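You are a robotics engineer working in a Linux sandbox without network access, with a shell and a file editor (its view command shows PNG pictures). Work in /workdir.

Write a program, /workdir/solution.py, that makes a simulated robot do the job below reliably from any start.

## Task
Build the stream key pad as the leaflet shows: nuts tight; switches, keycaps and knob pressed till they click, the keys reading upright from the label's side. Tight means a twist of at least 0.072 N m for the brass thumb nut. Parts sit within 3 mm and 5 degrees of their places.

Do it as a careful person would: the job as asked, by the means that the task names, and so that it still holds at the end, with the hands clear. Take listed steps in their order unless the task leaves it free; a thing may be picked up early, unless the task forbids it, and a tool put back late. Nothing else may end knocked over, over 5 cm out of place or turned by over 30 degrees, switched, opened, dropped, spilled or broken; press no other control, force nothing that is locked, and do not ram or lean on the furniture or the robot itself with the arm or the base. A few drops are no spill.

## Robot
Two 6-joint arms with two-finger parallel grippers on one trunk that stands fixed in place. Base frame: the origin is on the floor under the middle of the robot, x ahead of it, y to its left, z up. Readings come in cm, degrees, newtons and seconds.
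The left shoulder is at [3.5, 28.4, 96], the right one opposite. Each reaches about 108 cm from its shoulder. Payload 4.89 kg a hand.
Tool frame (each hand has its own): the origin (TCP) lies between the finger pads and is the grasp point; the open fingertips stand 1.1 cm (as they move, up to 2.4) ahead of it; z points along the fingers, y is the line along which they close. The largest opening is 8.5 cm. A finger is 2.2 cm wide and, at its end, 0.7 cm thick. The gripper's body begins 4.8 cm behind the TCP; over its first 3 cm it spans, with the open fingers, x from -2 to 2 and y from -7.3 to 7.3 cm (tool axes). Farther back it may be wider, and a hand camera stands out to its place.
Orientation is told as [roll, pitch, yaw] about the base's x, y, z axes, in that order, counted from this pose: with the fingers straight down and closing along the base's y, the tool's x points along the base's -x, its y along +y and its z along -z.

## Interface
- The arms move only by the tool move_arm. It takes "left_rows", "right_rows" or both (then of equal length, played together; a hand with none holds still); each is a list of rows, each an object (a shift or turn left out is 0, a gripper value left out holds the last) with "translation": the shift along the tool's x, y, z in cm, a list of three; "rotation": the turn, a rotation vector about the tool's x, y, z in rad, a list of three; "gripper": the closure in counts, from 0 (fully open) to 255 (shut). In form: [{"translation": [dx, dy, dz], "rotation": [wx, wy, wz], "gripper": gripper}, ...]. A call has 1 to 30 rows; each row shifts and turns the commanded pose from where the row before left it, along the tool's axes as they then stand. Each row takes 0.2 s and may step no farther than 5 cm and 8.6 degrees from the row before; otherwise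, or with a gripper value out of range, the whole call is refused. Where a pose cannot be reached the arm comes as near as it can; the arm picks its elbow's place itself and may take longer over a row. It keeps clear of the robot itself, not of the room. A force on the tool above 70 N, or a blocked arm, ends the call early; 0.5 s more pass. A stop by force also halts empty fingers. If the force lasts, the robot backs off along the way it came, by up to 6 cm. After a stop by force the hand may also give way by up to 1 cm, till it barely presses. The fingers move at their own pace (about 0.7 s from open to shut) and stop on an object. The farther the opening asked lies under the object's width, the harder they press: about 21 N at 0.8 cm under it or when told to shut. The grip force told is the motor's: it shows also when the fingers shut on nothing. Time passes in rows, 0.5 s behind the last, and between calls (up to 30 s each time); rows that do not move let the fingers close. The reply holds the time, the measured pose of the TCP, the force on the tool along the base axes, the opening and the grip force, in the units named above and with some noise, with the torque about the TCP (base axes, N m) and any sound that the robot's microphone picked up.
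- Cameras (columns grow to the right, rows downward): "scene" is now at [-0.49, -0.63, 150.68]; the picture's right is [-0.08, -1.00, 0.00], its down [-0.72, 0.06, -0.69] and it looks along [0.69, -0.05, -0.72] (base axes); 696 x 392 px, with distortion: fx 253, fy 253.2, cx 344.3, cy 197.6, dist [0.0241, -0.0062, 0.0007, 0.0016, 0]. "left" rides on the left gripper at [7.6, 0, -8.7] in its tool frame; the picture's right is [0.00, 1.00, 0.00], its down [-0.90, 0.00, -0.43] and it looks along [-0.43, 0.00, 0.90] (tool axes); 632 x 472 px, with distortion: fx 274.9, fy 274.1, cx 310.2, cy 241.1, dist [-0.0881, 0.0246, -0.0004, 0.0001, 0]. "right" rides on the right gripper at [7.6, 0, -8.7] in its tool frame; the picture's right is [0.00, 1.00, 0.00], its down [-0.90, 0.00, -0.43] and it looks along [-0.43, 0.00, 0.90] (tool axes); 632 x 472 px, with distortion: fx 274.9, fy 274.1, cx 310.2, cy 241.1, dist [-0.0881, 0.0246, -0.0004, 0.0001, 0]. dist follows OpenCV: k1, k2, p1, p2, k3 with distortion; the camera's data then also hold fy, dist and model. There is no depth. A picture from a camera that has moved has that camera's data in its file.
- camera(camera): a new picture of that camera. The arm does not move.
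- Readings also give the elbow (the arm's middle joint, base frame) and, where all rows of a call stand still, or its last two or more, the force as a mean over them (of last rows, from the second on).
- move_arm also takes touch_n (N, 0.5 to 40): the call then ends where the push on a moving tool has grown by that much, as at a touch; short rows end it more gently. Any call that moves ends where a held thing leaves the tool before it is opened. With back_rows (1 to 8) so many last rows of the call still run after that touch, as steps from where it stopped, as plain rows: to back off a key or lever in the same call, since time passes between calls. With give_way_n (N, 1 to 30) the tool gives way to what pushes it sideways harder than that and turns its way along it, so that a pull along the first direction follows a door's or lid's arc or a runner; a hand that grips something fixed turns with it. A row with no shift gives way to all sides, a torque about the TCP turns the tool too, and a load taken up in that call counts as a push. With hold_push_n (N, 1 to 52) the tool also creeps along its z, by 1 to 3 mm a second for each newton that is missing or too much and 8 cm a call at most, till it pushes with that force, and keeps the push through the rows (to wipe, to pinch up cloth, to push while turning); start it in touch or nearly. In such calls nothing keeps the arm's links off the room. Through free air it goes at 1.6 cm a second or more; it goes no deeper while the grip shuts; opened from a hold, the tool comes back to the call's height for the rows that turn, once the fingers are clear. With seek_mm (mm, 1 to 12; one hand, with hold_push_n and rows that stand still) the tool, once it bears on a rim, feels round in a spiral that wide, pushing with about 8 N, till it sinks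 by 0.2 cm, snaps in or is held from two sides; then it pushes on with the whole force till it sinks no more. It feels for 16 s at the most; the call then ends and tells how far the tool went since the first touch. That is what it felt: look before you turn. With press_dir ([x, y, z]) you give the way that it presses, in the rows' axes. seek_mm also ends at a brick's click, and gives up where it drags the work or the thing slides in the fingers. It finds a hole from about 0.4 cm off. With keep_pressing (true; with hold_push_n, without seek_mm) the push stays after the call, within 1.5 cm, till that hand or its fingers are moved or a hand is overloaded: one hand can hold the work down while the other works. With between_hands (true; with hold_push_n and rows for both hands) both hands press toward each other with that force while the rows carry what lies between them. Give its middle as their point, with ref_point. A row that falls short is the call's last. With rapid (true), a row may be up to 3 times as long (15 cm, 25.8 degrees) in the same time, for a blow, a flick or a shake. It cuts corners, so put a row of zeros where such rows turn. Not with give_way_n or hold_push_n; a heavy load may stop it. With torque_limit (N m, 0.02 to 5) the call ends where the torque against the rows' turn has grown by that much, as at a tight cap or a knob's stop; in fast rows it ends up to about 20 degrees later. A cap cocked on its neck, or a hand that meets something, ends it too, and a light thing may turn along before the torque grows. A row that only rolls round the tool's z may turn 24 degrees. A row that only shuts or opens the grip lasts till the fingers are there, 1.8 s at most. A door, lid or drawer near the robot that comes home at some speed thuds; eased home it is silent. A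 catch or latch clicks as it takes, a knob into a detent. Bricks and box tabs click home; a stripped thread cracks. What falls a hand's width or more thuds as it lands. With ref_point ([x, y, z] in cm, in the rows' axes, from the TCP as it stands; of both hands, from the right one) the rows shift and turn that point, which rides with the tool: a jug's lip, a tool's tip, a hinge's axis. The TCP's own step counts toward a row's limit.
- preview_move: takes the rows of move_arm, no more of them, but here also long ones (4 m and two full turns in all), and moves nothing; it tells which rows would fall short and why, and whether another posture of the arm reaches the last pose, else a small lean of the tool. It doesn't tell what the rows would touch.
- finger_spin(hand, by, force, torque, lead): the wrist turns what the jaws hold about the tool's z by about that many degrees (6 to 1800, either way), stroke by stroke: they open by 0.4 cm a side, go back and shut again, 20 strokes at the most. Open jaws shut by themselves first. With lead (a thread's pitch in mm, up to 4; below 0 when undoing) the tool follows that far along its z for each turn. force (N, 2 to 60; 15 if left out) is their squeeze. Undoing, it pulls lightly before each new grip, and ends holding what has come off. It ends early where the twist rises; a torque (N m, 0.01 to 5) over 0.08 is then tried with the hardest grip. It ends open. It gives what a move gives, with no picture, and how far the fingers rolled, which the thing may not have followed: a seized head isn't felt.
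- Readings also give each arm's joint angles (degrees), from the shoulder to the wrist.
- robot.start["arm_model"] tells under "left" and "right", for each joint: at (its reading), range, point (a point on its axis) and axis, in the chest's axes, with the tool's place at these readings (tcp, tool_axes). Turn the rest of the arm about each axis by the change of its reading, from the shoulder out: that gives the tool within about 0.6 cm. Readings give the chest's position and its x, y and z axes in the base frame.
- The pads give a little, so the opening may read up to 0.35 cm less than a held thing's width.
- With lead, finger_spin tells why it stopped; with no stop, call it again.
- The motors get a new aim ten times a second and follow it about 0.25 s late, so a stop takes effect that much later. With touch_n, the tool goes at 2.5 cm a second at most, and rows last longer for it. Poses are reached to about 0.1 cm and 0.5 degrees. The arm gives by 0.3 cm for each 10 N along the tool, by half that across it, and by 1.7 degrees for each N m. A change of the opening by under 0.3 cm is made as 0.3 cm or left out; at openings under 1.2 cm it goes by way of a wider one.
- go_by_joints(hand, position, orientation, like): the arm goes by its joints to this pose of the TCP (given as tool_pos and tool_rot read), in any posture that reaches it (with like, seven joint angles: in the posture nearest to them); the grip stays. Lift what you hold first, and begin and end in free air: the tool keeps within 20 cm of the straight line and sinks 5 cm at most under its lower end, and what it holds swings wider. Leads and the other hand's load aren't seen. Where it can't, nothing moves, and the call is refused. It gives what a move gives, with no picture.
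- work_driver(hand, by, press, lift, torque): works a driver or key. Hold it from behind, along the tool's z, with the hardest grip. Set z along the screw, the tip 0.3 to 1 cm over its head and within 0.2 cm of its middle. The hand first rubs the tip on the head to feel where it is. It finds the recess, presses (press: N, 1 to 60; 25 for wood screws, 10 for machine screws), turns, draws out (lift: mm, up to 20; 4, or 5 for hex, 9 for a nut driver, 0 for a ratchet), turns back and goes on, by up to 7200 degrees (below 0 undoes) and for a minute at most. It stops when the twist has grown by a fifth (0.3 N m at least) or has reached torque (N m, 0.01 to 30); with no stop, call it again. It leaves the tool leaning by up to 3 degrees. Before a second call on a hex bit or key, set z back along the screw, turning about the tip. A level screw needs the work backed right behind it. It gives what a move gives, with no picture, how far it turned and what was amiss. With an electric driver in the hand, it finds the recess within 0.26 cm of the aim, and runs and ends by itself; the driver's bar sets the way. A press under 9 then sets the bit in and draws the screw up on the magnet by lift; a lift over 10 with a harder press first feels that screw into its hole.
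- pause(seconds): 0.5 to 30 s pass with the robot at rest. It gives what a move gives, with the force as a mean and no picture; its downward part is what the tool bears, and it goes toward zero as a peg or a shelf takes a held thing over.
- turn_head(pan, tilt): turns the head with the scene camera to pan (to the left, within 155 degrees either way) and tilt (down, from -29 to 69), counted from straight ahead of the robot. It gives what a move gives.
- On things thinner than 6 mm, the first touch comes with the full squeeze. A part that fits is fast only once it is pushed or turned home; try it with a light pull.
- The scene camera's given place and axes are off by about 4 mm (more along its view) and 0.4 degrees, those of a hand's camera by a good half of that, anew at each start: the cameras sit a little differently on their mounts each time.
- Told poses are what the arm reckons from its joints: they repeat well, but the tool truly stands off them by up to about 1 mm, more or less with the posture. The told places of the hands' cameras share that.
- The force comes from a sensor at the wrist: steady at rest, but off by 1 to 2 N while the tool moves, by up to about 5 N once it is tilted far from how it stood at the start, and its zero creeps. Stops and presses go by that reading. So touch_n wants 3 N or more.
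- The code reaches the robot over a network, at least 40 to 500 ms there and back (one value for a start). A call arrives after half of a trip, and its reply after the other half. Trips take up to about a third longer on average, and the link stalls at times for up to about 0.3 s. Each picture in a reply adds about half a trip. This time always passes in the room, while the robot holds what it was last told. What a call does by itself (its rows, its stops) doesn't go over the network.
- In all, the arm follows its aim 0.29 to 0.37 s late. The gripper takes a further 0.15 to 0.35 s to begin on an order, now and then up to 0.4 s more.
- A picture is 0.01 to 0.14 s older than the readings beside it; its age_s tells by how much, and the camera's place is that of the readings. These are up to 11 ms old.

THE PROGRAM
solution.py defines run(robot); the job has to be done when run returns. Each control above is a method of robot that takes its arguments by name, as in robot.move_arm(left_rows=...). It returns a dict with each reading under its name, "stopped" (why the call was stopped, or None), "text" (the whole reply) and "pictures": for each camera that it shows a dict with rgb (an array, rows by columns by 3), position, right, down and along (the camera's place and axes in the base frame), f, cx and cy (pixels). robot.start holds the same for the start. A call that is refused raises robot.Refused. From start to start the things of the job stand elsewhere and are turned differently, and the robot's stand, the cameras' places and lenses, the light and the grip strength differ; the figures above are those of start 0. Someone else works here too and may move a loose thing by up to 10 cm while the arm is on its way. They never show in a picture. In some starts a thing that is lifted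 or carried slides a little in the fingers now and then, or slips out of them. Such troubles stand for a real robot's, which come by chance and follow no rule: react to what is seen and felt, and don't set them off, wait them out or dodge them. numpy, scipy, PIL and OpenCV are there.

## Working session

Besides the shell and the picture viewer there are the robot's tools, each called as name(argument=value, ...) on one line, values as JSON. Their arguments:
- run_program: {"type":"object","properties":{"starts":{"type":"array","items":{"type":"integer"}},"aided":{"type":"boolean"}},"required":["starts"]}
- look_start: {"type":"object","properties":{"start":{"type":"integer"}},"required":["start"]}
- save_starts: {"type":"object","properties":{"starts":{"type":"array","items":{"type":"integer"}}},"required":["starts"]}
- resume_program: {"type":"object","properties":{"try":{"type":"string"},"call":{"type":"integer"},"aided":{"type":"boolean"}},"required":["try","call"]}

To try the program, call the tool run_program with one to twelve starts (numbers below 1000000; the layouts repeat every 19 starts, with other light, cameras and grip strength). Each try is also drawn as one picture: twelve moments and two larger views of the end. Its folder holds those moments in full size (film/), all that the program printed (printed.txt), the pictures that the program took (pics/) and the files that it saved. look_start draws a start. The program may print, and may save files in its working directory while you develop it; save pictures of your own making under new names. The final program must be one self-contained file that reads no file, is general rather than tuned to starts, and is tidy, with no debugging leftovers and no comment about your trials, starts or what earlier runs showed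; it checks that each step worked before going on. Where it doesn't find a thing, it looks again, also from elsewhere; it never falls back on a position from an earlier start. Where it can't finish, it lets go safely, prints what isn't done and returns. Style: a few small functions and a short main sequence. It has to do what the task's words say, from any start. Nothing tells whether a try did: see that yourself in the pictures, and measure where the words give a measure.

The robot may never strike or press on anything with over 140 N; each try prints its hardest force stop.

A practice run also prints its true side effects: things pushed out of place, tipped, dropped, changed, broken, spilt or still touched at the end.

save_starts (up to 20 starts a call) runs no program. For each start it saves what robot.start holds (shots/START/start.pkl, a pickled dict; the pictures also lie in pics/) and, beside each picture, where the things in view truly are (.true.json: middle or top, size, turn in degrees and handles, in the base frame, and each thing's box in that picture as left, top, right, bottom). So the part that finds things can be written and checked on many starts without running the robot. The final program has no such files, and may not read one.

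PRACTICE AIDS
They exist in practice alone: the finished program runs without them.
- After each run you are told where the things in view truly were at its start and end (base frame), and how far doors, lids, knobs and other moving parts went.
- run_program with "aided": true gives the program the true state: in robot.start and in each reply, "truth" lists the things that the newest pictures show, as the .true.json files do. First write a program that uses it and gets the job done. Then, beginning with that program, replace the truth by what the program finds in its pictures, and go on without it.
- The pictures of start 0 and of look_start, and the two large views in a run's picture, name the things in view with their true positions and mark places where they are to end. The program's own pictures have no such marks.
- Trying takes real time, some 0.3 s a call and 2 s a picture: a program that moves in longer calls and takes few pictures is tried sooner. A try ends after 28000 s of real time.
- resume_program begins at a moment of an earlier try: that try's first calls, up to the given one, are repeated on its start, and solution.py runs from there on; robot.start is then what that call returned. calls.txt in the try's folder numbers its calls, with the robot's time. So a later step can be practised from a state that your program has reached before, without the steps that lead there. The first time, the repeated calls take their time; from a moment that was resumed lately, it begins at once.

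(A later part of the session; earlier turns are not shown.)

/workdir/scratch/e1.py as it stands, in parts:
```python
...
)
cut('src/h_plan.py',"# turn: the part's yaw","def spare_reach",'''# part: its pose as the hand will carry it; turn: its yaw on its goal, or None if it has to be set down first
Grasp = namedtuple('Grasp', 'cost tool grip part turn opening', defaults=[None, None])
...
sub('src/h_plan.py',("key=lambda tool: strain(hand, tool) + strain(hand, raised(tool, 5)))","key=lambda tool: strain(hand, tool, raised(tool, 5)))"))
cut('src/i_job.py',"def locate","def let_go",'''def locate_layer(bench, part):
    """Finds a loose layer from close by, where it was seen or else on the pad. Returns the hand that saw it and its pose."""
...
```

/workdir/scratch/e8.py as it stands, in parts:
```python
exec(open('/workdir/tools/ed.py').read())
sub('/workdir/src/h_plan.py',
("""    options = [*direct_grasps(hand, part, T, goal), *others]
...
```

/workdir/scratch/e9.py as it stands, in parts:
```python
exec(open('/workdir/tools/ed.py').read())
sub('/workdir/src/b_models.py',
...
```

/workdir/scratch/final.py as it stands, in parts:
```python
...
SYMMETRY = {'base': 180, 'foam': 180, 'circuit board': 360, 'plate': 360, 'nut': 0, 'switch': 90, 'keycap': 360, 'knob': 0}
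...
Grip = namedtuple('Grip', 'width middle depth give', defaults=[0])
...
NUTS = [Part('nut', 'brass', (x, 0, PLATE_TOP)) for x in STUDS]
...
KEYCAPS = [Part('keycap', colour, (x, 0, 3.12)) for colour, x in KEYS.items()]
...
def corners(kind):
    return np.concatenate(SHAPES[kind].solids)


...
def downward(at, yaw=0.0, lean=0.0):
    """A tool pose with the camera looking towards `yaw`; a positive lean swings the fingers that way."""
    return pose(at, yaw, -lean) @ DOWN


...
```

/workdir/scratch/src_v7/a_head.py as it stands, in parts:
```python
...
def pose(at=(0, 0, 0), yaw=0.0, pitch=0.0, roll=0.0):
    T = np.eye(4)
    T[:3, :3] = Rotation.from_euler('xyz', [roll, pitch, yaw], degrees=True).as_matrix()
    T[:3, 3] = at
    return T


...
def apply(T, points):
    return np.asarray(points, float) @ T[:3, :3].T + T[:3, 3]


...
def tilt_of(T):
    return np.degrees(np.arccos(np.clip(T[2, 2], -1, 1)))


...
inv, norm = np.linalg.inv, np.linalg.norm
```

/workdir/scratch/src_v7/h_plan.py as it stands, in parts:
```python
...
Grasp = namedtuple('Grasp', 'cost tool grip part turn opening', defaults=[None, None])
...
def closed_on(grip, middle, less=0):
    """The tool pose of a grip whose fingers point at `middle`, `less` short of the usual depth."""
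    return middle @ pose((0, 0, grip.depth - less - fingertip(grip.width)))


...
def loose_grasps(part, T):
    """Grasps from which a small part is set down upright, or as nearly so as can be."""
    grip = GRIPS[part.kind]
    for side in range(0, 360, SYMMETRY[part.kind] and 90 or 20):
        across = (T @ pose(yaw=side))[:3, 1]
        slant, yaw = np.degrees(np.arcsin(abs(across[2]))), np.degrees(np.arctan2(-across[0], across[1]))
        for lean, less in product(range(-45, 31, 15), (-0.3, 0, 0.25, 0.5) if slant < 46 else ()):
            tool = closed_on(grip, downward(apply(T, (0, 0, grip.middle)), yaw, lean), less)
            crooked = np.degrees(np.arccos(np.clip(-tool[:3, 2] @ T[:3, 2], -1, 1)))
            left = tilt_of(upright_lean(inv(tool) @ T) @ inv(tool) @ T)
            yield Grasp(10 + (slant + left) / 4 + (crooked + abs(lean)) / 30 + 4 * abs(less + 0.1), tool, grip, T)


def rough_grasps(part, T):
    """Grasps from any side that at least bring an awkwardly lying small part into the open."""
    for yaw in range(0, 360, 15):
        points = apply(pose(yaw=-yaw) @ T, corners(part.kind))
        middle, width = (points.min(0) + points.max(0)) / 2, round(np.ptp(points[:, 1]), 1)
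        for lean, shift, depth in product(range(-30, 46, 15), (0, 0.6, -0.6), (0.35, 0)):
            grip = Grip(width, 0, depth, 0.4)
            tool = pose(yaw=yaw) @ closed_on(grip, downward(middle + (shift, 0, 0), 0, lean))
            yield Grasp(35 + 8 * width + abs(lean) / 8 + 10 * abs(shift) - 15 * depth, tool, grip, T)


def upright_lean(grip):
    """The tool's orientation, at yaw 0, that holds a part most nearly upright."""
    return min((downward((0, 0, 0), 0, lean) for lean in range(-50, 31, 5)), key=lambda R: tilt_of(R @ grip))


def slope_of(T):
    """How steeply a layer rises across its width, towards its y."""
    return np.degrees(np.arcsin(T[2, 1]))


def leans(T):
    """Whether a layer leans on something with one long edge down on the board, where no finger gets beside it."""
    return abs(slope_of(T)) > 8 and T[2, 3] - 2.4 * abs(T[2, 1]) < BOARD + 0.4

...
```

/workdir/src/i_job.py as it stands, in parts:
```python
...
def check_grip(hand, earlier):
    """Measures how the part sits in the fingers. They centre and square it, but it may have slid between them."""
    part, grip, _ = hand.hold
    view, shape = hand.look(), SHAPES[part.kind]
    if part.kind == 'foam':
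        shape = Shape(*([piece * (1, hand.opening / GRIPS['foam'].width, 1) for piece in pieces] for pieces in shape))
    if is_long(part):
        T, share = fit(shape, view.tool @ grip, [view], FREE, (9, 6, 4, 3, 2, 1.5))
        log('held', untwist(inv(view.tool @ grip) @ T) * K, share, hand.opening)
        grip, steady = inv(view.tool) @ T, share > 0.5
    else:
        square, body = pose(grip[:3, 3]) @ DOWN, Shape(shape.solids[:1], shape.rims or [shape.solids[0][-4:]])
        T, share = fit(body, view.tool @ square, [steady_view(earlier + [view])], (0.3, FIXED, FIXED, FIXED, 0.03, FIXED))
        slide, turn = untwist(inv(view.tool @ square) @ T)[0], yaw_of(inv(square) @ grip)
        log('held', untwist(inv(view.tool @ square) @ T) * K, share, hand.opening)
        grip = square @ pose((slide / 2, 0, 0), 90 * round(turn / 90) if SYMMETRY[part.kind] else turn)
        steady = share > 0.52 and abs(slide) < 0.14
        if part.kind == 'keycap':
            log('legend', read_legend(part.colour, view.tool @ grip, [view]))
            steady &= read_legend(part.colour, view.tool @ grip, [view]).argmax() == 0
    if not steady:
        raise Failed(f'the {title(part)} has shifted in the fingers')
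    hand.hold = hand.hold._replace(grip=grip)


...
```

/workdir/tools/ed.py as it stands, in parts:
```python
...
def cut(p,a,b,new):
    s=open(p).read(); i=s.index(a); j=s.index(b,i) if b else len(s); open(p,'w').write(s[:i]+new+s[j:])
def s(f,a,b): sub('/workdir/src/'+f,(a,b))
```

```bash
cd /workdir; cat > scratch/e2.py <<'E'
exec(open('/workdir/tools/ed.py').read())
cut('/workdir/src/h_plan.py','def rough_grasps(part, T):','def slope_of(T):','''def rough_grasps(part, T):
    """Grasps from any side that at least bring an awkwardly lying small part into the open."""
    for yaw, lean in product(range(0, 360, 15), range(-30, 46, 15)):
        points = apply(pose(yaw=-yaw) @ T, corners(part.kind))
        middle, width = (points.min(0) + points.max(0)) / 2, round(np.ptp(points[:, 1]), 1)
        cost = 25 + 8 * width + abs(lean) / 8 + tilt_left(downward(middle, yaw, lean), T) / 4
        for shift, depth in product((0, 0.6, -0.6), (0.35, 0)):
            grip = Grip(width, 0, depth, 0.4)
            tool = pose(yaw=yaw) @ closed_on(grip, downward(middle + (shift, 0, 0), 0, lean))
            yield Grasp(cost + 10 * abs(shift) - 15 * depth, tool, grip, T)


def upright_lean(grip):
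    """The tool's orientation, at yaw 0, that holds a part most nearly upright."""
    return min((downward((0, 0, 0), 0, lean) for lean in range(-50, 31, 5)), key=lambda R: tilt_of(R @ grip))


def tilt_left(tool, T):
    """How far from upright a part taken with this tool pose would still be set down."""
    grip = inv(tool) @ T
    return tilt_of(upright_lean(grip) @ grip)


''')
s('h_plan.py','''            left = tilt_of(upright_lean(inv(tool) @ T) @ inv(tool) @ T)
            yield Grasp(10 + (slant + left) / 4 + (crooked''','''            yield Grasp(10 + (slant + tilt_left(tool, T)) / 4 + (crooked''')
s('i_job.py','''        grip = square @ pose((slide / 2, 0, 0), 90 * round(turn / 90) if SYMMETRY[part.kind] else turn)
''','''        # about half of a small slide is the camera's own error, which the pad's measured place shares
        grip = square @ pose((slide / 2, 0, 0), 90 * round(turn / 90) if SYMMETRY[part.kind] else turn)
''')
E
python3 scratch/e2.py; cp -r src scratch/src_v8; python3 tools/final.py; cat > scratch/t88.py <<'E'
import time
exec(open('/workdir/solution.py').read())
T=pose((70,0,73.8),10,180)
for f in (loose_grasps,rough_grasps):
    t=time.time(); G=sorted(f(NUTS[0],T),key=lambda g:g.cost); print(f.__name__,len(G),time.time()-t,[round(g.cost,1) for g in G[:3]],tilt_left(G[0].tool,T))
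T=pose((70,0,73.8),10,90)
for f in (loose_grasps,rough_grasps):
    t=time.time(); G=sorted(f(KEYCAPS[0],T),key=lambda g:g.cost); print(f.__name__,len(G),time.time()-t,[round(g.cost,1) for g in G[:3]],tilt_left(G[0].tool,T))
E
python3 scratch/t88.py; cat src/a_head.py src/f_look.py src/g_bench.py
```

```text
1678 lines
loose_grasps 432 0.20099115371704102 [np.float64(41.4), np.float64(41.4), np.float64(41.4)] 100.00000000000001
rough_grasps 864 0.11263847351074219 [np.float64(61.0), np.float64(61.0), np.float64(61.0)] 84.99999999999999
loose_grasps 48 0.020563364028930664 [np.float64(15.9), np.float64(16.3), np.float64(16.9)] 10.000000000000123
rough_grasps 864 0.09565520286560059 [np.float64(39.9), np.float64(40.2), np.float64(41.4)] 11.168952812354954
"""Builds the stream key pad: base, foam, circuit board, plate, nuts, switches, keycaps, knob.

Lengths are in cm and angles in degrees. A pose is a 4 x 4 matrix; a part's origin is the middle of its
underside, with x to the right and y to the back as one sees the finished pad from the label's side.
"""
from collections import namedtuple
from copy import copy
from functools import cache
from itertools import chain, product

import cv2
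import numpy as np
from scipy.optimize import least_squares
from scipy.spatial.distance import cdist
from scipy.spatial.transform import Rotation


class Failed(Exception):
    """A step did not work."""


# ---------------------------------------------------------------- geometry

def pose(at=(0, 0, 0), yaw=0.0, pitch=0.0, roll=0.0):
    T = np.eye(4)
    T[:3, :3] = Rotation.from_euler('xyz', [roll, pitch, yaw], degrees=True).as_matrix()
    T[:3, 3] = at
    return T


def twist(d):
    """The pose that shifts by d[:3] and turns by the rotation vector d[3:] (rad)."""
    T = pose(d[:3])
    T[:3, :3] = Rotation.from_rotvec(d[3:6]).as_matrix()
    return T


def untwist(T):
    return np.r_[T[:3, 3], Rotation.from_matrix(T[:3, :3]).as_rotvec()]


def apply(T, points):
    return np.asarray(points, float) @ T[:3, :3].T + T[:3, 3]


def wrap(angle, period=360):
    return (angle + period / 2) % period - period / 2


def yaw_of(T):
    return np.degrees(np.arctan2(T[1, 0], T[0, 0]))


def tilt_of(T):
    return np.degrees(np.arccos(np.clip(T[2, 2], -1, 1)))


def raised(T, height):
    return pose((0, 0, height)) @ T


def rectangle(length, width, z, x=0.0):
    return np.array([[x + a * length / 2, b * width / 2, z] for a, b in ((1, 1), (-1, 1), (-1, -1), (1, -1))])


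def circle(diameter, z, x=0.0):
    a = np.linspace(0, 2 * np.pi, 24, endpoint=False)
    return np.c_[x + diameter / 2 * np.cos(a), diameter / 2 * np.sin(a), np.full(24, z)]


def block(length, width, z0, z1, x=0.0):
    return np.r_[rectangle(length, width, z0, x), rectangle(length, width, z1, x)]


def drum(diameter, z0, z1, x=0.0):
    return np.r_[circle(diameter, z0, x), circle(diameter, z1, x)]


def taper(*levels):
    return np.concatenate([rectangle(width, width, z) for width, z in levels])


inv, norm = np.linalg.inv, np.linalg.norm


# ---------------------------------------------------------------- where to look from

def park(hand):
    hand.rise(86)
    hand.move(downward((48, -42 * hand.inward, 96)))


def calibrate(hand, shift):
    """Finds how the hand's camera sits on its mount by viewing the kit board from many sides."""
    middle, views = shift + (73, -5 * hand.inward, BOARD), []
    for yaw, lean, height in ((-120, 0, 8), (-80, 20, 13), (-40, -15, 7), (0, 25, 14), (0, -10, 11), (40, 15, 7),
                              (80, -15, 13), (120, 10, 8)):
        hand.move(backed(downward(middle, hand.inward * (20 - yaw), lean), height), opening=8.5)
        views.append(hand.look())
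    hand.mount_error = align_fingers(views, solve_mount(views, middle))
    hand.gain, hand.calibrated = white_balance(views, middle), True


def overviews(hand, shift):
    if not hand.calibrated:
        calibrate(hand, shift)
    views = []
    for x, y, lean in ((64, 10, 0), (84, 4, 15), (86, 18, 15), (84, 34, 15), (64, 32, 0)):
        hand.move(downward(shift + (x, -y * hand.inward, 96), 0, lean), opening=8.5)
        views.append(hand.look())
    return views


def viewpoint(hand, at, height, yaw):
    """A tool pose that points at a place from `height` above it, leaning outwards no more than it must."""
    heading = hand.posture(downward(at))[0]
    for lean in range(0, 50, 5):
        T = pose(at, heading, -lean) @ downward((0, 0, 0), yaw - heading)
        T = backed(T, height / np.cos(np.radians(lean)))
        if hand.reaches(T):
            return T
    raise Failed(f'the {hand.side} hand cannot look at {np.round(at)}')


def close_views(hand, at, height, opening):
    heading, views = hand.posture(downward(at))[0], []
    turns = (-70, 0, 70) if hand.posture(hand.pose)[2] > 0 else (70, 0, -70)
    for turn in turns:
        hand.move(viewpoint(hand, at, height, heading + turn), opening=opening)
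        views.append(hand.look())
    return views


# ---------------------------------------------------------------- what lies where

def solid_part(kind, T):
    """An obstacle: a function that tells how far points stay from the boxes around a part's solids."""
    into, boxes = inv(T), [((s.min(0) + s.max(0)) / 2, np.ptp(s, axis=0) / 2) for s in SHAPES[kind].solids]
    return lambda points: np.min([(np.abs(apply(into, points) - middle) - half).max(-1) for middle, half in boxes], 0)


def solid_cells(mask, top):
    """An obstacle that stands on some cells of the grid and reaches up to `top`."""
    outside, inside = (cv2.distanceTransform(m.astype(np.uint8), cv2.DIST_L2, 3) * CELL for m in (~mask, mask))
    beside, top = outside - inside, np.broadcast_to(top, mask.shape)

    def distance(points):
        cells = ((points[..., 1::-1] - GRID[0, 0, 1::-1]) / (-CELL, CELL)).round().astype(int).clip(0, np.array(mask.shape) - 1)
        cells = cells[..., 0], cells[..., 1]
        return np.maximum(beside[cells], points[..., 2] - top[cells])
    return distance


def clearance(points, obstacles):
    return np.min([distance(points) for distance in obstacles], 0)


class Bench:
    """What is known of the table: a picture from above, the kit board, the loose long parts and the pad."""

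    def __init__(self, robot):
        self.hands = [Hand(robot, 'left'), Hand(robot, 'right')]
        self.picture = self.board = self.bystanders = self.pad = self.working = None
        self.mounted, self.loose, self.homes, self.set_aside = [], {}, {}, []
        self.tries = {}  # for each part, the tool poses at which it has been taken or pushed
        self.ready = False  # whether the pad is known to stand where the hands can work on it

    def take(self, hand):
        """Gives the table to one hand."""
        if self.working not in (hand, None):
            park(self.working)
        self.working = hand
        return hand

    def seat(self, part, turn=0):
        return self.pad @ pose(part.seat, turn)

    def assembly(self):
        return {part: self.seat(part) for part in [BASE] + self.mounted}

    def survey(self, attempt):
        """Looks the whole table over, each attempt from other places."""
        shift = pose(yaw=100 * attempt)[:3, 1] * min(attempt, 3)
        hands = sorted(self.hands[::-1], key=lambda hand: hand is not self.working)
        views = [view for hand in hands for view in overviews(self.take(hand), shift)]
        self.picture, self.set_aside = mosaic(views), []
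        self.board = find_board(self.picture, views)
        self.loose = {part: self.find_long(part, (0.5, 1.5, 2.8), views) for part in LAYERS if part not in self.mounted}
        self.find_pad(views)
        kit = self.covered(1.5) | footprint(apply(self.board, corners('kit board')), 2.0)
        self.bystanders = find_bystanders(self.picture, self.table(-15) & ~kit) & ~kit

    def find_long(self, part, heights, views, guesses=()):
        weight = np.where(footprint(apply(self.board, corners('kit board'))), 1, 0.6)
        T = find_strip(coloured(self.picture, part.colour) * weight)
        return fit_long(part.kind, [*guesses, *(raised(T, BOARD + height - T[2, 3]) for height in heights)], views)[0]

    def buried(self, margin=0.0):
        """Whether a loose layer lies over the pad, or over a margin around it."""
        pad = footprint(apply(self.pad, corners('base')), margin)
        return any((pad & footprint(apply(T, corners(part.kind)))).sum() * CELL ** 2 > 3 for part, T in self.loose.items())

    def find_pad(self, views):
        """Finds the pad anew, unless a loose layer has come to lie over it."""
        top, known = top_of(self.mounted), self.pad is not None
        if known and self.buried():
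            return
        T = self.find_long(top, [top.seat[2]], views, [self.seat(top)] if known else []) @ inv(pose(top.seat))
        if not known or norm(T[:2, 3] - self.pad[:2, 3]) > 0.6 or abs(wrap(yaw_of(T) - yaw_of(self.pad), 180)) > 3:
            self.pad, self.ready = T, False

    def table(self, front):
        """The cells in view that lie behind a line along the kit board."""
        return self.picture.any(2) & (apply(inv(self.board), GRID)[..., 1] > front)

    def covered(self, margin):
        placed = {**self.assembly(), **self.loose}
        return np.any([footprint(apply(T, corners(part.kind)), margin) for part, T in placed.items()], 0)

    def erase(self, part, T):
        """Forgets a part that has been taken up."""
        self.picture[footprint(apply(T, corners(part.kind)), 1.5)] = WOOD
        self.loose.pop(part, None)

    def clutter(self):
        """The cells on which small things lie."""
        rim = ~footprint(apply(self.board, rectangle(57, 23, 0)))
        plain = coloured(self.picture, 'wood') | coloured(self.picture, 'grey') & rim
        rails = np.any([footprint(apply(self.board, rail), 0.5) for rail in SHAPES['rails'].solids], 0)
        return opened(self.table(-20.5) & ~(plain | rails | self.covered(1.3) | self.bystanders), 4)

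    def obstacles(self, part=None, T=None):
        """All that stands on the table and the board, but for one part at T."""
        clutter, placed = self.clutter(), {**({} if part == BASE else self.assembly()), **self.loose}
        if T is not None:
            clutter &= ~footprint(apply(T, corners(part.kind)), 1.3)
        rising = TABLE + 5 + 1.4 * CELL * self.bystanders.cumsum(1)  # the leaflet leans back
        return [solid_part('rails', self.board), solid_cells(self.bystanders, rising), solid_cells(clutter, BOARD + 1.7)] + [
            solid_part(other.kind, at) for other, at in placed.items() if other != part]

    def ground(self):
        """The board and the table, which the fingertips may just brush."""
        return [solid_part('kit board', raised(self.board, -0.1)), lambda points: points[..., 2] - TABLE + 0.1]

    def places(self, part):
        """Where a small part may lie, the likeliest place first."""
        own, dark, ranked = coloured(self.picture, part.colour), coloured(self.picture, 'dark'), []
        for cells in patches(self.clutter()):
            at, area = GRID[cells].mean(0), len(cells[0]) * CELL ** 2
            share = min(own[cells].mean(), 0.5) + 0.2 * (part.kind == 'switch') * dark[cells].mean()
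            doubt = 0.02 * (area + self.ground()[0](at)) + 0.2 * (area < 1.2)
            if share > 0.08 and area < 14:
                ranked.append((doubt - share + 0.002 * (part.kind == 'nut') * self.picture[cells][:, 0].mean(), *at))
        return [np.array(entry[1:]) for entry in sorted(ranked)[:5]]
```

run_program(starts=[146,147,148,149,150,151,152,153,154,155,156,157])

```text
start 146: the program ran to its end; ended at 1364 s after 513 calls; force stops 0; side effects: none; picture: runs/027_start146/film.png
truly, at the start (base frame, cm): stream pad base middle [85.4, -7.5, 74.2], turned 43.0 degrees; pink foam sheet middle [84.1, 15.3, 73.7], turned -88.0 degrees; green circuit board middle [76.1, 15.1, 74.4], turned -88.0 degrees; silver switch plate middle [68.1, 14.9, 73.7], turned -88.0 degrees; brass thumb nut middle [81.9, -37.2, 72.6], turned 171.0 degrees; brass thumb nut middle [91.7, -33.0, 72.9], turned 33.0 degrees; red pad switch middle [69.2, -35.4, 73.5], turned 125.0 degrees; red pad keycap middle [69.1, -7.4, 73.2], turned -165.0 degrees; blue pad switch middle [74.8, -29.5, 73.5], turned -78.0 degrees; blue pad keycap middle [65.6, -10.9, 73.2], turned -23.0 degrees; yellow pad switch middle [66.5, -18.7, 73.5], turned -130.0 degrees; yellow pad keycap middle [69.1, -23.2, 73.2], turned -106.0 degrees; black volume knob middle [82.0, -23.4, 73.5], turned 59.0 degrees; key pad kit board middle [75.2, -5.4, 72.7], turned -88.0 degrees
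truly, at the end (base frame, cm): stream pad base middle [76.7, -5.3, 74.2], turned 61.0 degrees; pink foam sheet middle [76.7, -5.4, 74.3], turned 61.0 degrees; green circuit board middle [76.8, -5.3, 75.4], turned 61.0 degrees; silver switch plate middle [76.8, -5.3, 74.9], turned 61.0 degrees; brass thumb nut middle [73.1, -11.8, 75.7], turned -131.0 degrees; brass thumb nut middle [80.3, 1.1, 75.7], turned 22.0 degrees; red pad switch middle [74.6, -9.3, 75.4], turned 150.0 degrees; red pad keycap middle [74.6, -9.3, 76.3], turned 61.0 degrees; blue pad switch middle [75.8, -7.2, 75.4], turned -30.0 degrees; blue pad keycap middle [75.8, -7.2, 76.3], turned 61.0 degrees; yellow pad switch middle [77.0, -5.0, 75.4], turned -119.0 degrees; yellow pad keycap middle [77.0, -5.0, 76.3], turned 61.0 degrees; black volume knob middle [78.8, -1.7, 76.4], turned 125.0 degrees
the blue keycap is not where it was seen
The key pad is built.

start 147: the program ran to its end; ended at 1582 s after 608 calls; force stops 0; side effects: none; picture: runs/027_start147/film.png
truly, at the start (base frame, cm): stream pad base middle [71.4, 9.5, 74.2], turned 26.0 degrees; pink foam sheet middle [84.5, 29.5, 73.7], turned -90.0 degrees; green circuit board middle [76.5, 29.5, 74.4], turned -90.0 degrees; silver switch plate middle [68.5, 29.5, 73.7], turned -90.0 degrees; brass thumb nut middle [81.2, -22.5, 72.6], turned -51.0 degrees; red pad switch middle [70.7, -16.6, 73.5], turned 50.0 degrees; red pad keycap middle [69.1, -3.4, 73.2], turned -156.0 degrees; blue pad switch middle [69.1, -12.6, 73.5], turned -140.0 degrees; blue pad keycap middle [80.0, -2.2, 73.2], turned -40.0 degrees; yellow pad switch middle [75.9, -19.0, 73.5], turned 130.0 degrees; yellow pad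 keycap middle [69.7, -8.4, 73.2], turned -113.0 degrees; black volume knob middle [94.7, -5.6, 72.8], turned -96.0 degrees; key pad kit board middle [75.0, 9.0, 72.7], turned -90.0 degrees; folded purple t-shirt middle [97.0, -38.2, 75.1], turned -89.0 degrees; folded purple t-shirt middle [96.4, -37.6, 73.0], turned -91.0 degrees
truly, at the end (base frame, cm): stream pad base middle [72.2, 9.1, 74.2], turned -45.0 degrees; pink foam sheet middle [72.3, 9.1, 74.3], turned 135.0 degrees; green circuit board middle [72.3, 9.1, 75.4], turned -45.0 degrees; silver switch plate middle [72.3, 9.1, 74.9], turned -45.0 degrees; brass thumb nut middle [66.9, 14.3, 75.7], turned 62.0 degrees; brass thumb nut middle [77.5, 3.9, 75.7], turned 147.0 degrees; red pad switch middle [69.0, 12.3, 75.4], turned 45.0 degrees; red pad keycap middle [69.0, 12.3, 76.3], turned -44.0 degrees; blue pad switch middle [70.8, 10.6, 75.4], turned 45.0 degrees; blue pad keycap middle [70.8, 10.6, 76.3], turned -44.0 degrees; yellow pad switch middle [72.6, 8.8, 75.4], turned 45.0 degrees; yellow pad keycap middle [72.6, 8.8, 76.3], turned -45.0 degrees; black volume knob middle [75.2, 6.2, 76.4], turned -143.0 degrees
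the nut has shifted in the fingers
the blue switch has slipped out of the fingers
The key pad is built.

start 148: the program ran to its end; ended at 1971 s after 843 calls; force stops 0; side effects: none; picture: runs/027_start148/film.png
truly, at the start (base frame, cm): stream pad base middle [78.1, 5.6, 74.2], turned 157.0 degrees; pink foam sheet middle [85.0, 24.2, 73.7], turned -91.0 degrees; green circuit board middle [77.0, 24.3, 74.4], turned -91.0 degrees; silver switch plate middle [69.0, 24.4, 73.7], turned -91.0 degrees; brass thumb nut middle [84.6, -20.0, 73.3], turned -70.0 degrees; brass thumb nut middle [89.4, -17.7, 73.3], turned 7.0 degrees; red pad switch middle [57.5, -18.2, 72.7], turned -98.0 degrees; red pad keycap middle [61.3, -13.5, 73.2], turned 123.0 degrees; blue pad switch middle [65.5, -8.2, 73.5], turned 1.0 degrees; blue pad keycap middle [76.2, -26.1, 73.2], turned 5.0 degrees; yellow pad switch middle [67.9, -25.8, 73.5], turned 173.0 degrees; yellow pad keycap middle [60.4, -6.4, 73.2], turned -34.0 degrees; black volume knob middle [89.7, -13.0, 73.5], turned 120.0 degrees; key pad kit board middle [75.2, 3.8, 72.7], turned -91.0 degrees
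truly, at the end (base frame, cm): stream pad base middle [73.6, 4.0, 74.2], turned 150.0 degrees; pink foam sheet middle [73.6, 4.1, 74.3], turned -30.0 degrees; green circuit board middle [73.7, 4.0, 75.4], turned 150.0 degrees; silver switch plate middle [73.7, 4.0, 74.9], turned 150.0 degrees; brass thumb nut middle [80.0, 0.2, 75.7], turned -69.0 degrees; brass thumb nut middle [67.2, 7.7, 75.7], turned -9.0 degrees; red pad switch middle [77.7, 1.7, 75.4], turned 150.0 degrees; red pad keycap middle [77.7, 1.7, 76.3], turned 149.0 degrees; blue pad switch middle [75.5, 2.9, 75.4], turned -30.0 degrees; blue pad keycap middle [75.5, 2.9, 76.3], turned 150.0 degrees; yellow pad switch middle [73.4, 4.2, 75.4], turned 150.0 degrees; yellow pad keycap middle [73.4, 4.2, 76.3], turned 150.0 degrees; black volume knob middle [70.2, 6.1, 76.4], turned 79.0 degrees
the foam has slipped out of the fingers
the blue switch has slipped out of the fingers
something is in the way of the blue switch
something is in the way of the blue switch
something is in the way of the blue switch
something is in the way of the blue switch
The key pad is built.

start 149: the program ran to its end; ended at 1250 s after 476 calls; force stops 0; side effects: none; picture: runs/027_start149/film.png
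truly, at the start (base frame, cm): stream pad base middle [77.1, 0.3, 74.2], turned 118.0 degrees; pink foam sheet middle [89.5, 19.5, 73.7], turned -90.0 degrees; green circuit board middle [83.3, 20.5, 74.4], turned 93.0 degrees; silver switch plate middle [73.5, 19.5, 73.7], turned -90.0 degrees; brass thumb nut middle [92.5, -23.4, 73.3], turned -153.0 degrees; red pad switch middle [67.3, -6.4, 73.5], turned 14.0 degrees; red pad keycap middle [84.7, -21.3, 73.2], turned 178.0 degrees; blue pad switch middle [69.9, -32.4, 72.8], turned -102.0 degrees; blue pad keycap middle [65.6, -13.1, 73.2], turned -90.0 degrees; yellow pad switch middle [65.2, -23.6, 73.5], turned 170.0 degrees; yellow pad keycap middle [69.7, -23.4, 73.2], turned -77.0 degrees; black volume knob middle [93.0, -12.1, 73.5], turned 42.0 degrees; key pad kit board middle [80.0, -1.0, 72.7], turned -90.0 degrees
truly, at the end (base frame, cm): stream pad base middle [76.9, 0.0, 74.2], turned 114.0 degrees; pink foam sheet middle [77.0, -0.1, 74.3], turned -66.0 degrees; green circuit board middle [77.0, -0.1, 75.4], turned 114.0 degrees; silver switch plate middle [77.0, -0.1, 74.9], turned 114.0 degrees; brass thumb nut middle [73.8, 6.7, 75.7], turned -172.0 degrees; brass thumb nut middle [79.9, -6.8, 75.7], turned 54.0 degrees; red pad switch middle [78.9, -4.3, 75.4], turned -66.0 degrees; red pad keycap middle [78.9, -4.3, 76.3], turned 114.0 degrees; blue pad switch middle [77.8, -2.0, 75.4], turned -156.0 degrees; blue pad keycap middle [77.8, -2.0, 76.3], turned 114.0 degrees; yellow pad switch middle [76.8, 0.3, 75.4], turned 115.0 degrees; yellow pad keycap middle [76.8, 0.3, 76.3], turned 114.0 degrees; black volume knob middle [75.3, 3.7, 76.4], turned -33.0 degrees
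The key pad is built.

start 150: the program ran to its end; ended at 1873 s after 899 calls; force stops 1, the hardest at 70 N; side effects: none; picture: runs/027_start150/film.png
truly, at the start (base frame, cm): stream pad base middle [86.0, 9.4, 74.2], turned 96.0 degrees; pink foam sheet middle [89.2, 28.0, 73.7], turned -90.0 degrees; green circuit board middle [81.2, 28.0, 74.4], turned -90.0 degrees; silver switch plate middle [73.2, 28.0, 73.7], turned -90.0 degrees; brass thumb nut middle [96.3, 12.3, 72.6], turned -74.0 degrees; brass thumb nut middle [94.8, -23.3, 72.8], turned -108.0 degrees; red pad switch middle [66.5, -12.3, 73.5], turned 96.0 degrees; red pad keycap middle [84.4, -16.3, 73.2], turned 101.0 degrees; blue pad switch middle [78.5, -9.1, 73.5], turned 97.0 degrees; blue pad keycap middle [72.6, -2.0, 73.2], turned -52.0 degrees; yellow pad switch middle [69.9, -20.3, 73.5], turned -111.0 degrees; yellow pad keycap middle [72.4, 7.2, 73.2], turned 7.0 degrees; black volume knob middle [97.9, -10.0, 72.8], turned 164.0 degrees; key pad kit board middle [79.8, 7.5, 72.7], turned -90.0 degrees; folded purple t-shirt middle [102.0, -43.2, 75.1], turned -89.0 degrees; folded purple t-shirt middle [101.4, -42.6, 73.0], turned -91.0 degrees
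truly, at the end (base frame, cm): stream pad base middle [88.7, 8.0, 74.2], turned 139.0 degrees; pink foam sheet middle [88.8, 7.9, 74.3], turned 139.0 degrees; green circuit board middle [88.9, 8.0, 75.4], turned 139.0 degrees; silver switch plate middle [88.8, 8.0, 74.9], turned 139.0 degrees; brass thumb nut middle [83.2, 12.9, 75.7], turned -106.0 degrees; black volume knob middle [85.8, 10.8, 76.5], turned -174.0 degrees
the knob does not go in
something is in the way of the base
there is no way to grasp the base
something is in the way of the base
something is in the way of the base
there is no way to grasp the base
something is in the way of the base
something is in the way of the base
there is no way to grasp the base
there is no way to grasp the base
there is no way to grasp the base
there is no way to grasp the base
giving up on the knob
Not done: mount the knob.

start 151: the program ran to its end; ended at 1216 s after 509 calls; force stops 0; side effects: none; picture: runs/027_start151/film.png
truly, at the start (base frame, cm): stream pad base middle [87.4, -0.5, 74.1], turned 141.0 degrees; pink foam sheet middle [85.0, 20.7, 73.7], turned -90.0 degrees; green circuit board middle [77.0, 20.8, 74.4], turned -90.0 degrees; silver switch plate middle [69.0, 20.8, 73.7], turned -90.0 degrees; brass thumb nut middle [91.5, 22.0, 72.6], turned 30.0 degrees; brass thumb nut middle [93.4, -11.5, 72.6], turned -132.0 degrees; red pad switch middle [70.2, -19.9, 73.5], turned -96.0 degrees; red pad keycap middle [61.1, -25.2, 73.2], turned -50.0 degrees; blue pad switch middle [76.6, -22.1, 73.5], turned -118.0 degrees; blue pad keycap middle [60.7, 10.1, 73.2], turned 77.0 degrees; yellow pad switch middle [71.6, -29.1, 73.5], turned 3.0 degrees; yellow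 pad keycap middle [67.8, 7.0, 73.2], turned 179.0 degrees; black volume knob middle [84.8, -32.5, 72.8], turned 124.0 degrees; key pad kit board middle [75.3, 0.3, 72.7], turned -90.0 degrees
truly, at the end (base frame, cm): stream pad base middle [75.4, 0.3, 74.2], turned -91.0 degrees; pink foam sheet middle [75.4, 0.4, 74.3], turned -91.0 degrees; green circuit board middle [75.4, 0.3, 75.4], turned -91.0 degrees; silver switch plate middle [75.4, 0.3, 74.9], turned -91.0 degrees; brass thumb nut middle [75.5, 7.7, 75.7], turned -17.0 degrees; brass thumb nut middle [75.2, -7.1, 75.7], turned 66.0 degrees; red pad switch middle [75.5, 4.9, 75.4], turned -1.0 degrees; red pad keycap middle [75.5, 4.9, 76.3], turned -90.0 degrees; blue pad switch middle [75.5, 2.4, 75.4], turned -1.0 degrees; blue pad keycap middle [75.5, 2.4, 76.3], turned -91.0 degrees; yellow pad switch middle [75.4, -0.1, 75.4], turned 89.0 degrees; yellow pad keycap middle [75.4, -0.1, 76.3], turned -91.0 degrees; black volume knob middle [75.4, -3.8, 76.4], turned -122.0 degrees
The key pad is built.

start 152: the program ran to its end; ended at 1275 s after 532 calls; force stops 0; side effects: none; picture: runs/027_start152/film.png
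truly, at the start (base frame, cm): stream pad base middle [79.5, -3.5, 74.2], turned -17.0 degrees; pink foam sheet middle [84.2, 20.1, 73.7], turned -90.0 degrees; green circuit board middle [76.2, 20.0, 74.4], turned -90.0 degrees; silver switch plate middle [68.2, 20.0, 73.7], turned -90.0 degrees; brass thumb nut middle [83.4, -11.8, 73.3], turned -76.0 degrees; brass thumb nut middle [99.4, -25.8, 72.6], turned -15.0 degrees; red pad switch middle [73.2, -16.2, 73.5], turned 133.0 degrees; red pad keycap middle [64.9, 4.1, 73.2], turned 56.0 degrees; blue pad switch middle [68.1, -35.2, 72.8], turned 147.0 degrees; blue pad keycap middle [67.5, -25.0, 73.2], turned 54.0 degrees; yellow pad switch middle [62.6, -9.5, 73.5], turned 128.0 degrees; yellow pad keycap middle [69.1, -11.5, 73.2], turned 38.0 degrees; black volume knob middle [81.2, -23.7, 73.5], turned -9.0 degrees; key pad kit board middle [74.8, -0.5, 72.7], turned -90.0 degrees
truly, at the end (base frame, cm): stream pad base middle [71.7, -2.1, 74.2], turned 1.0 degrees; pink foam sheet middle [71.7, -2.0, 74.3], turned 1.0 degrees; green circuit board middle [71.7, -2.1, 75.4], turned 1.0 degrees; silver switch plate middle [71.7, -2.1, 74.9], turned 1.0 degrees; brass thumb nut middle [64.3, -2.2, 75.7], turned -124.0 degrees; brass thumb nut middle [79.1, -2.0, 75.7], turned -12.0 degrees; red pad switch middle [67.1, -2.1, 75.4], turned 91.0 degrees; red pad keycap middle [67.1, -2.1, 76.3], turned 2.0 degrees; blue pad switch middle [69.6, -2.1, 75.4], turned -179.0 degrees; blue pad keycap middle [69.6, -2.1, 76.3], turned 0.0 degrees; yellow pad switch middle [72.1, -2.0, 75.4], turned 91.0 degrees; yellow pad keycap middle [72.1, -2.0, 76.3], turned 0.0 degrees; black volume knob middle [75.8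, -2.0, 76.4], turned -5.0 degrees
the yellow switch is not where it was seen
The key pad is built.

start 153: the program ran to its end; ended at 1436 s after 681 calls; force stops 0; side effects: none; picture: runs/027_start153/film.png
truly, at the start (base frame, cm): stream pad base middle [75.4, 6.9, 74.2], turned -3.0 degrees; pink foam sheet middle [89.5, 24.5, 73.7], turned -90.0 degrees; green circuit board middle [81.5, 24.5, 74.4], turned -90.0 degrees; silver switch plate middle [73.5, 24.5, 73.7], turned -90.0 degrees; brass thumb nut middle [103.8, -24.0, 72.6], turned 23.0 degrees; brass thumb nut middle [90.7, -24.1, 73.3], turned -134.0 degrees; red pad switch middle [79.1, -25.7, 73.5], turned 101.0 degrees; red pad keycap middle [74.0, -14.0, 73.2], turned 130.0 degrees; blue pad switch middle [66.3, -23.1, 73.5], turned -12.0 degrees; blue pad keycap middle [67.2, -0.4, 73.2], turned -88.0 degrees; yellow pad switch middle [67.6, -12.7, 73.5], turned 165.0 degrees; yellow pad keycap middle [65.9, 13.6, 73.2], turned -150.0 degrees; black volume knob middle [99.2, -2.8, 72.8], turned -168.0 degrees; key pad kit board middle [80.0, 4.0, 72.7], turned -90.0 degrees
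truly, at the end (base frame, cm): stream pad base middle [75.4, 5.7, 74.2], turned -46.0 degrees; pink foam sheet middle [75.4, 5.7, 74.3], turned -45.0 degrees; green circuit board middle [75.5, 5.8, 75.4], turned -45.0 degrees; silver switch plate middle [75.5, 5.8, 74.9], turned -46.0 degrees; brass thumb nut middle [80.6, 0.5, 75.8], turned 94.0 degrees; brass thumb nut middle [70.3, 11.0, 75.7], turned -139.0 degrees; red pad switch middle [72.3, 9.1, 75.4], turned 45.0 degrees; red pad keycap middle [72.3, 9.1, 76.3], turned -45.0 degrees; blue pad switch middle [74.0, 7.3, 75.4], turned -45.0 degrees; blue pad keycap middle [74.0, 7.3, 76.3], turned -46.0 degrees; yellow pad switch middle [75.8, 5.5, 75.4], turned 134.0 degrees; yellow pad keycap middle [75.8, 5.5, 76.3], turned -45.0 degrees; black volume knob middle [78.3, 2.8, 76.4], turned 123.0 degrees
the fingers missed the nut
the yellow keycap has shifted in the fingers
the yellow keycap has shifted in the fingers
The key pad is built.

start 154: the program ran to its end; ended at 1296 s after 523 calls; force stops 0; side effects: none; picture: runs/027_start154/film.png
truly, at the start (base frame, cm): stream pad base middle [78.1, 4.5, 74.2], turned -101.0 degrees; pink foam sheet middle [84.5, 29.5, 73.7], turned -90.0 degrees; green circuit board middle [76.5, 29.5, 74.4], turned -90.0 degrees; silver switch plate middle [68.5, 29.5, 73.7], turned -90.0 degrees; brass thumb nut middle [90.7, 8.2, 72.9], turned 2.0 degrees; brass thumb nut middle [85.4, -6.7, 73.3], turned -111.0 degrees; red pad switch middle [58.7, 0.3, 72.7], turned -90.0 degrees; red pad keycap middle [70.1, -8.8, 73.2], turned 115.0 degrees; blue pad switch middle [62.7, -6.7, 73.5], turned 137.0 degrees; blue pad keycap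 middle [66.1, 8.2, 73.2], turned -177.0 degrees; yellow pad switch middle [66.7, -14.5, 73.5], turned -125.0 degrees; yellow pad keycap middle [68.6, 11.9, 73.2], turned 100.0 degrees; black volume knob middle [94.1, -4.7, 72.8], turned 48.0 degrees
truly, at the end (base frame, cm): stream pad base middle [70.7, 3.0, 74.2], turned 60.0 degrees; pink foam sheet middle [70.7, 2.9, 74.3], turned -120.0 degrees; green circuit board middle [70.8, 3.0, 75.4], turned 60.0 degrees; silver switch plate middle [70.8, 3.0, 74.9], turned 60.0 degrees; brass thumb nut middle [74.4, 9.4, 75.7], turned -63.0 degrees; brass thumb nut middle [67.0, -3.4, 75.7], turned -134.0 degrees; red pad switch middle [68.5, -1.0, 75.4], turned -120.0 degrees; red pad keycap middle [68.5, -1.0, 76.3], turned 59.0 degrees; blue pad switch middle [69.8, 1.2, 75.4], turned 149.0 degrees; blue pad keycap middle [69.8, 1.2, 76.3], turned 60.0 degrees; yellow pad switch middle [71.0, 3.4, 75.4], turned -120.0 degrees; yellow pad keycap middle [71.0, 3.4, 76.3], turned 60.0 degrees; black volume knob middle [72.9, 6.6, 76.4], turned 136.0 degrees
The key pad is built.

start 155: the program ran to its end; ended at 1318 s after 521 calls; force stops 0; side effects: none; picture: runs/027_start155/film.png
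truly, at the start (base frame, cm): stream pad base middle [81.7, -10.1, 74.2], turned 178.0 degrees; pink foam sheet middle [89.5, 14.5, 73.7], turned -90.0 degrees; green circuit board middle [81.5, 14.5, 74.4], turned -90.0 degrees; silver switch plate middle [73.5, 14.5, 73.7], turned -90.0 degrees; brass thumb nut middle [96.4, -36.0, 72.6], turned 162.0 degrees; brass thumb nut middle [102.1, -6.0, 72.6], turned 87.0 degrees; red pad switch middle [79.3, -17.0, 73.5], turned 146.0 degrees; red pad keycap middle [78.2, -28.2, 73.2], turned 100.0 degrees; blue pad switch middle [75.8, -37.4, 72.8], turned 128.0 degrees; blue pad keycap middle [66.6, 7.0, 73.2], turned 40.0 degrees; yellow pad switch middle [68.9, -4.8, 73.5], turned -49.0 degrees; yellow pad keycap middle [73.8, -30.4, 73.2], turned 111.0 degrees; black volume knob middle [86.5, -31.1, 73.5], turned -109.0 degrees
truly, at the end (base frame, cm): stream pad base middle [75.4, -6.5, 74.2], turned -120.0 degrees; pink foam sheet middle [75.4, -6.4, 74.3], turned 60.0 degrees; green circuit board middle [75.4, -6.5, 75.4], turned -120.0 degrees; silver switch plate middle [75.4, -6.5, 74.9], turned -120.0 degrees; brass thumb nut middle [79.1, -0.1, 75.7], turned 161.0 degrees; brass thumb nut middle [71.6, -12.9, 75.7], turned 65.0 degrees; red pad switch middle [77.7, -2.5, 75.4], turned -120.0 degrees; red pad keycap middle [77.7, -2.5, 76.3], turned -119.0 degrees; blue pad switch middle [76.4, -4.7, 75.4], turned -120.0 degrees; blue pad keycap middle [76.4, -4.7, 76.3], turned -119.0 degrees; yellow pad switch middle [75.2, -6.9, 75.4], turned -30.0 degrees; yellow pad keycap middle [75.2, -6.9, 76.3], turned -120.0 degrees; black volume knob middle [73.3, -10.0, 76.4], turned -46.0 degrees
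the base has slipped out of the fingers
The key pad is built.

start 156: the program ran to its end; ended at 1809 s after 830 calls; force stops 0; side effects: none; picture: runs/027_start156/film.png
truly, at the start (base frame, cm): stream pad base middle [79.3, -14.6, 74.2], turned 0.0 degrees; pink foam sheet middle [89.5, 9.5, 73.7], turned -90.0 degrees; green circuit board middle [81.4, 18.3, 74.0], turned 76.0 degrees; silver switch plate middle [73.5, 9.5, 73.7], turned -90.0 degrees; brass thumb nut middle [100.6, -33.6, 72.6], turned -175.0 degrees; brass thumb nut middle [88.9, -42.5, 72.6], turned 69.0 degrees; red pad switch middle [72.6, -21.6, 73.5], turned -44.0 degrees; red pad keycap middle [63.5, -12.7, 72.5], turned -124.0 degrees; blue pad switch middle [67.6, -20.7, 73.5], turned 38.0 degrees; blue pad keycap middle [63.8, -18.1, 72.8], turned 123.0 degrees; yellow pad switch middle [78.8, -35.8, 73.5], turned 165.0 degrees; yellow pad keycap middle [84.4, -40.2, 73.2], turned -157.0 degrees; black volume knob middle [96.0, -17.0, 73.2], turned 11.0 degrees; key pad kit board middle [80.0, -11.0, 72.7], turned -90.0 degrees
truly, at the end (base frame, cm): stream pad base middle [75.2, -6.2, 74.2], turned 40.0 degrees; pink foam sheet middle [75.1, -6.2, 74.3], turned 40.0 degrees; green circuit board middle [75.2, -6.2, 75.4], turned 40.0 degrees; silver switch plate middle [75.2, -6.2, 74.9], turned 41.0 degrees; brass thumb nut middle [69.5, -11.0, 75.7], turned 157.0 degrees; brass thumb nut middle [80.8, -1.4, 75.7], turned 161.0 degrees; red pad switch middle [71.7, -9.2, 75.4], turned -49.0 degrees; red pad keycap middle [71.7, -9.2, 76.3], turned 41.0 degrees; blue pad switch middle [73.6, -7.6, 75.4], turned 131.0 degrees; blue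 pad keycap middle [73.6, -7.6, 76.3], turned 42.0 degrees; yellow pad keycap middle [75.5, -5.9, 76.3], turned 41.0 degrees; black volume knob middle [78.3, -3.5, 76.4], turned 45.0 degrees
the fingers missed the nut
the nut is not between the fingers
the nut is not between the fingers
the yellow switch has slipped out of the fingers
The key pad is built.

start 157: the program ran to its end; ended at 1414 s after 568 calls; force stops 0; side effects: none; picture: runs/027_start157/film.png
truly, at the start (base frame, cm): stream pad base middle [80.4, 3.0, 74.2], turned -17.0 degrees; pink foam sheet middle [84.1, 19.9, 73.7], turned -91.0 degrees; green circuit board middle [76.1, 20.0, 74.4], turned -91.0 degrees; silver switch plate middle [68.1, 20.2, 73.7], turned -91.0 degrees; brass thumb nut middle [98.7, -28.4, 72.6], turned -7.0 degrees; brass thumb nut middle [82.5, -26.9, 73.3], turned -123.0 degrees; red pad switch middle [61.4, -1.7, 73.5], turned -36.0 degrees; red pad keycap middle [67.2, -10.9, 73.2], turned -79.0 degrees; blue pad switch middle [67.4, -5.3, 73.5], turned 48.0 degrees; blue pad keycap middle [60.8, -8.2, 73.2], turned -97.0 degrees; yellow pad switch middle [78.0, -32.4, 72.8], turned -118.0 degrees; yellow pad keycap middle [61.2, -15.0, 73.2], turned -179.0 degrees; black volume knob middle [95.0, -7.8, 72.8], turned 176.0 degrees; key pad kit board middle [74.3, -0.4, 72.7], turned -91.0 degrees
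truly, at the end (base frame, cm): stream pad base middle [77.1, 2.9, 74.2], turned -16.0 degrees; pink foam sheet middle [77.0, 2.9, 74.3], turned -17.0 degrees; green circuit board middle [77.0, 2.9, 75.4], turned -17.0 degrees; silver switch plate middle [77.1, 2.9, 74.9], turned -17.0 degrees; brass thumb nut middle [84.2, 0.8, 75.7], turned -11.0 degrees; brass thumb nut middle [70.0, 5.0, 75.7], turned 56.0 degrees; red pad switch middle [72.7, 4.2, 75.4], turned -106.0 degrees; red pad keycap middle [72.7, 4.2, 76.3], turned -16.0 degrees; blue pad switch middle [75.1, 3.5, 75.4], turned -17.0 degrees; blue pad keycap middle [75.1, 3.5, 76.3], turned -17.0 degrees; yellow pad switch middle [77.5, 2.8, 75.4], turned -107.0 degrees; yellow pad keycap middle [77.5, 2.8, 76.3], turned -17.0 degrees; black volume knob middle [81.0, 1.7, 76.4], turned 137.0 degrees
the base has slipped out of the fingers
the red switch has slipped out of the fingers
The key pad is built.
```

```bash
cd /workdir; ls runs/027_start150 runs/027_start150/film; ls runs/027_start150/pics | wc -l; cat runs/027_start150/printed.txt | head -30; grep -n -i "stop\|force" runs/027_start150/calls.txt | head -20; sed -n 1,5p runs/027_start150/calls.txt | cut -c1-400
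```

```text
runs/027_start150:
calls.txt
film
film.png
pics
printed.txt
solution.py

runs/027_start150/film:
00_0s.png
01_41s.png
02_82s.png
03_136s.png
04_203s.png
05_290s.png
06_645s.png
07_941s.png
08_1223s.png
09_1431s.png
10_1675s.png
11_1873s.png
586
the knob does not go in
something is in the way of the base
there is no way to grasp the base
something is in the way of the base
something is in the way of the base
there is no way to grasp the base
something is in the way of the base
something is in the way of the base
there is no way to grasp the base
there is no way to grasp the base
there is no way to grasp the base
there is no way to grasp the base
giving up on the knob
Not done: mount the knob.
1 1.8 s move_arm
2 4.0 s move_arm
3 8.9 s move_arm
4 9.1 s camera
5 11.5 s move_arm
```

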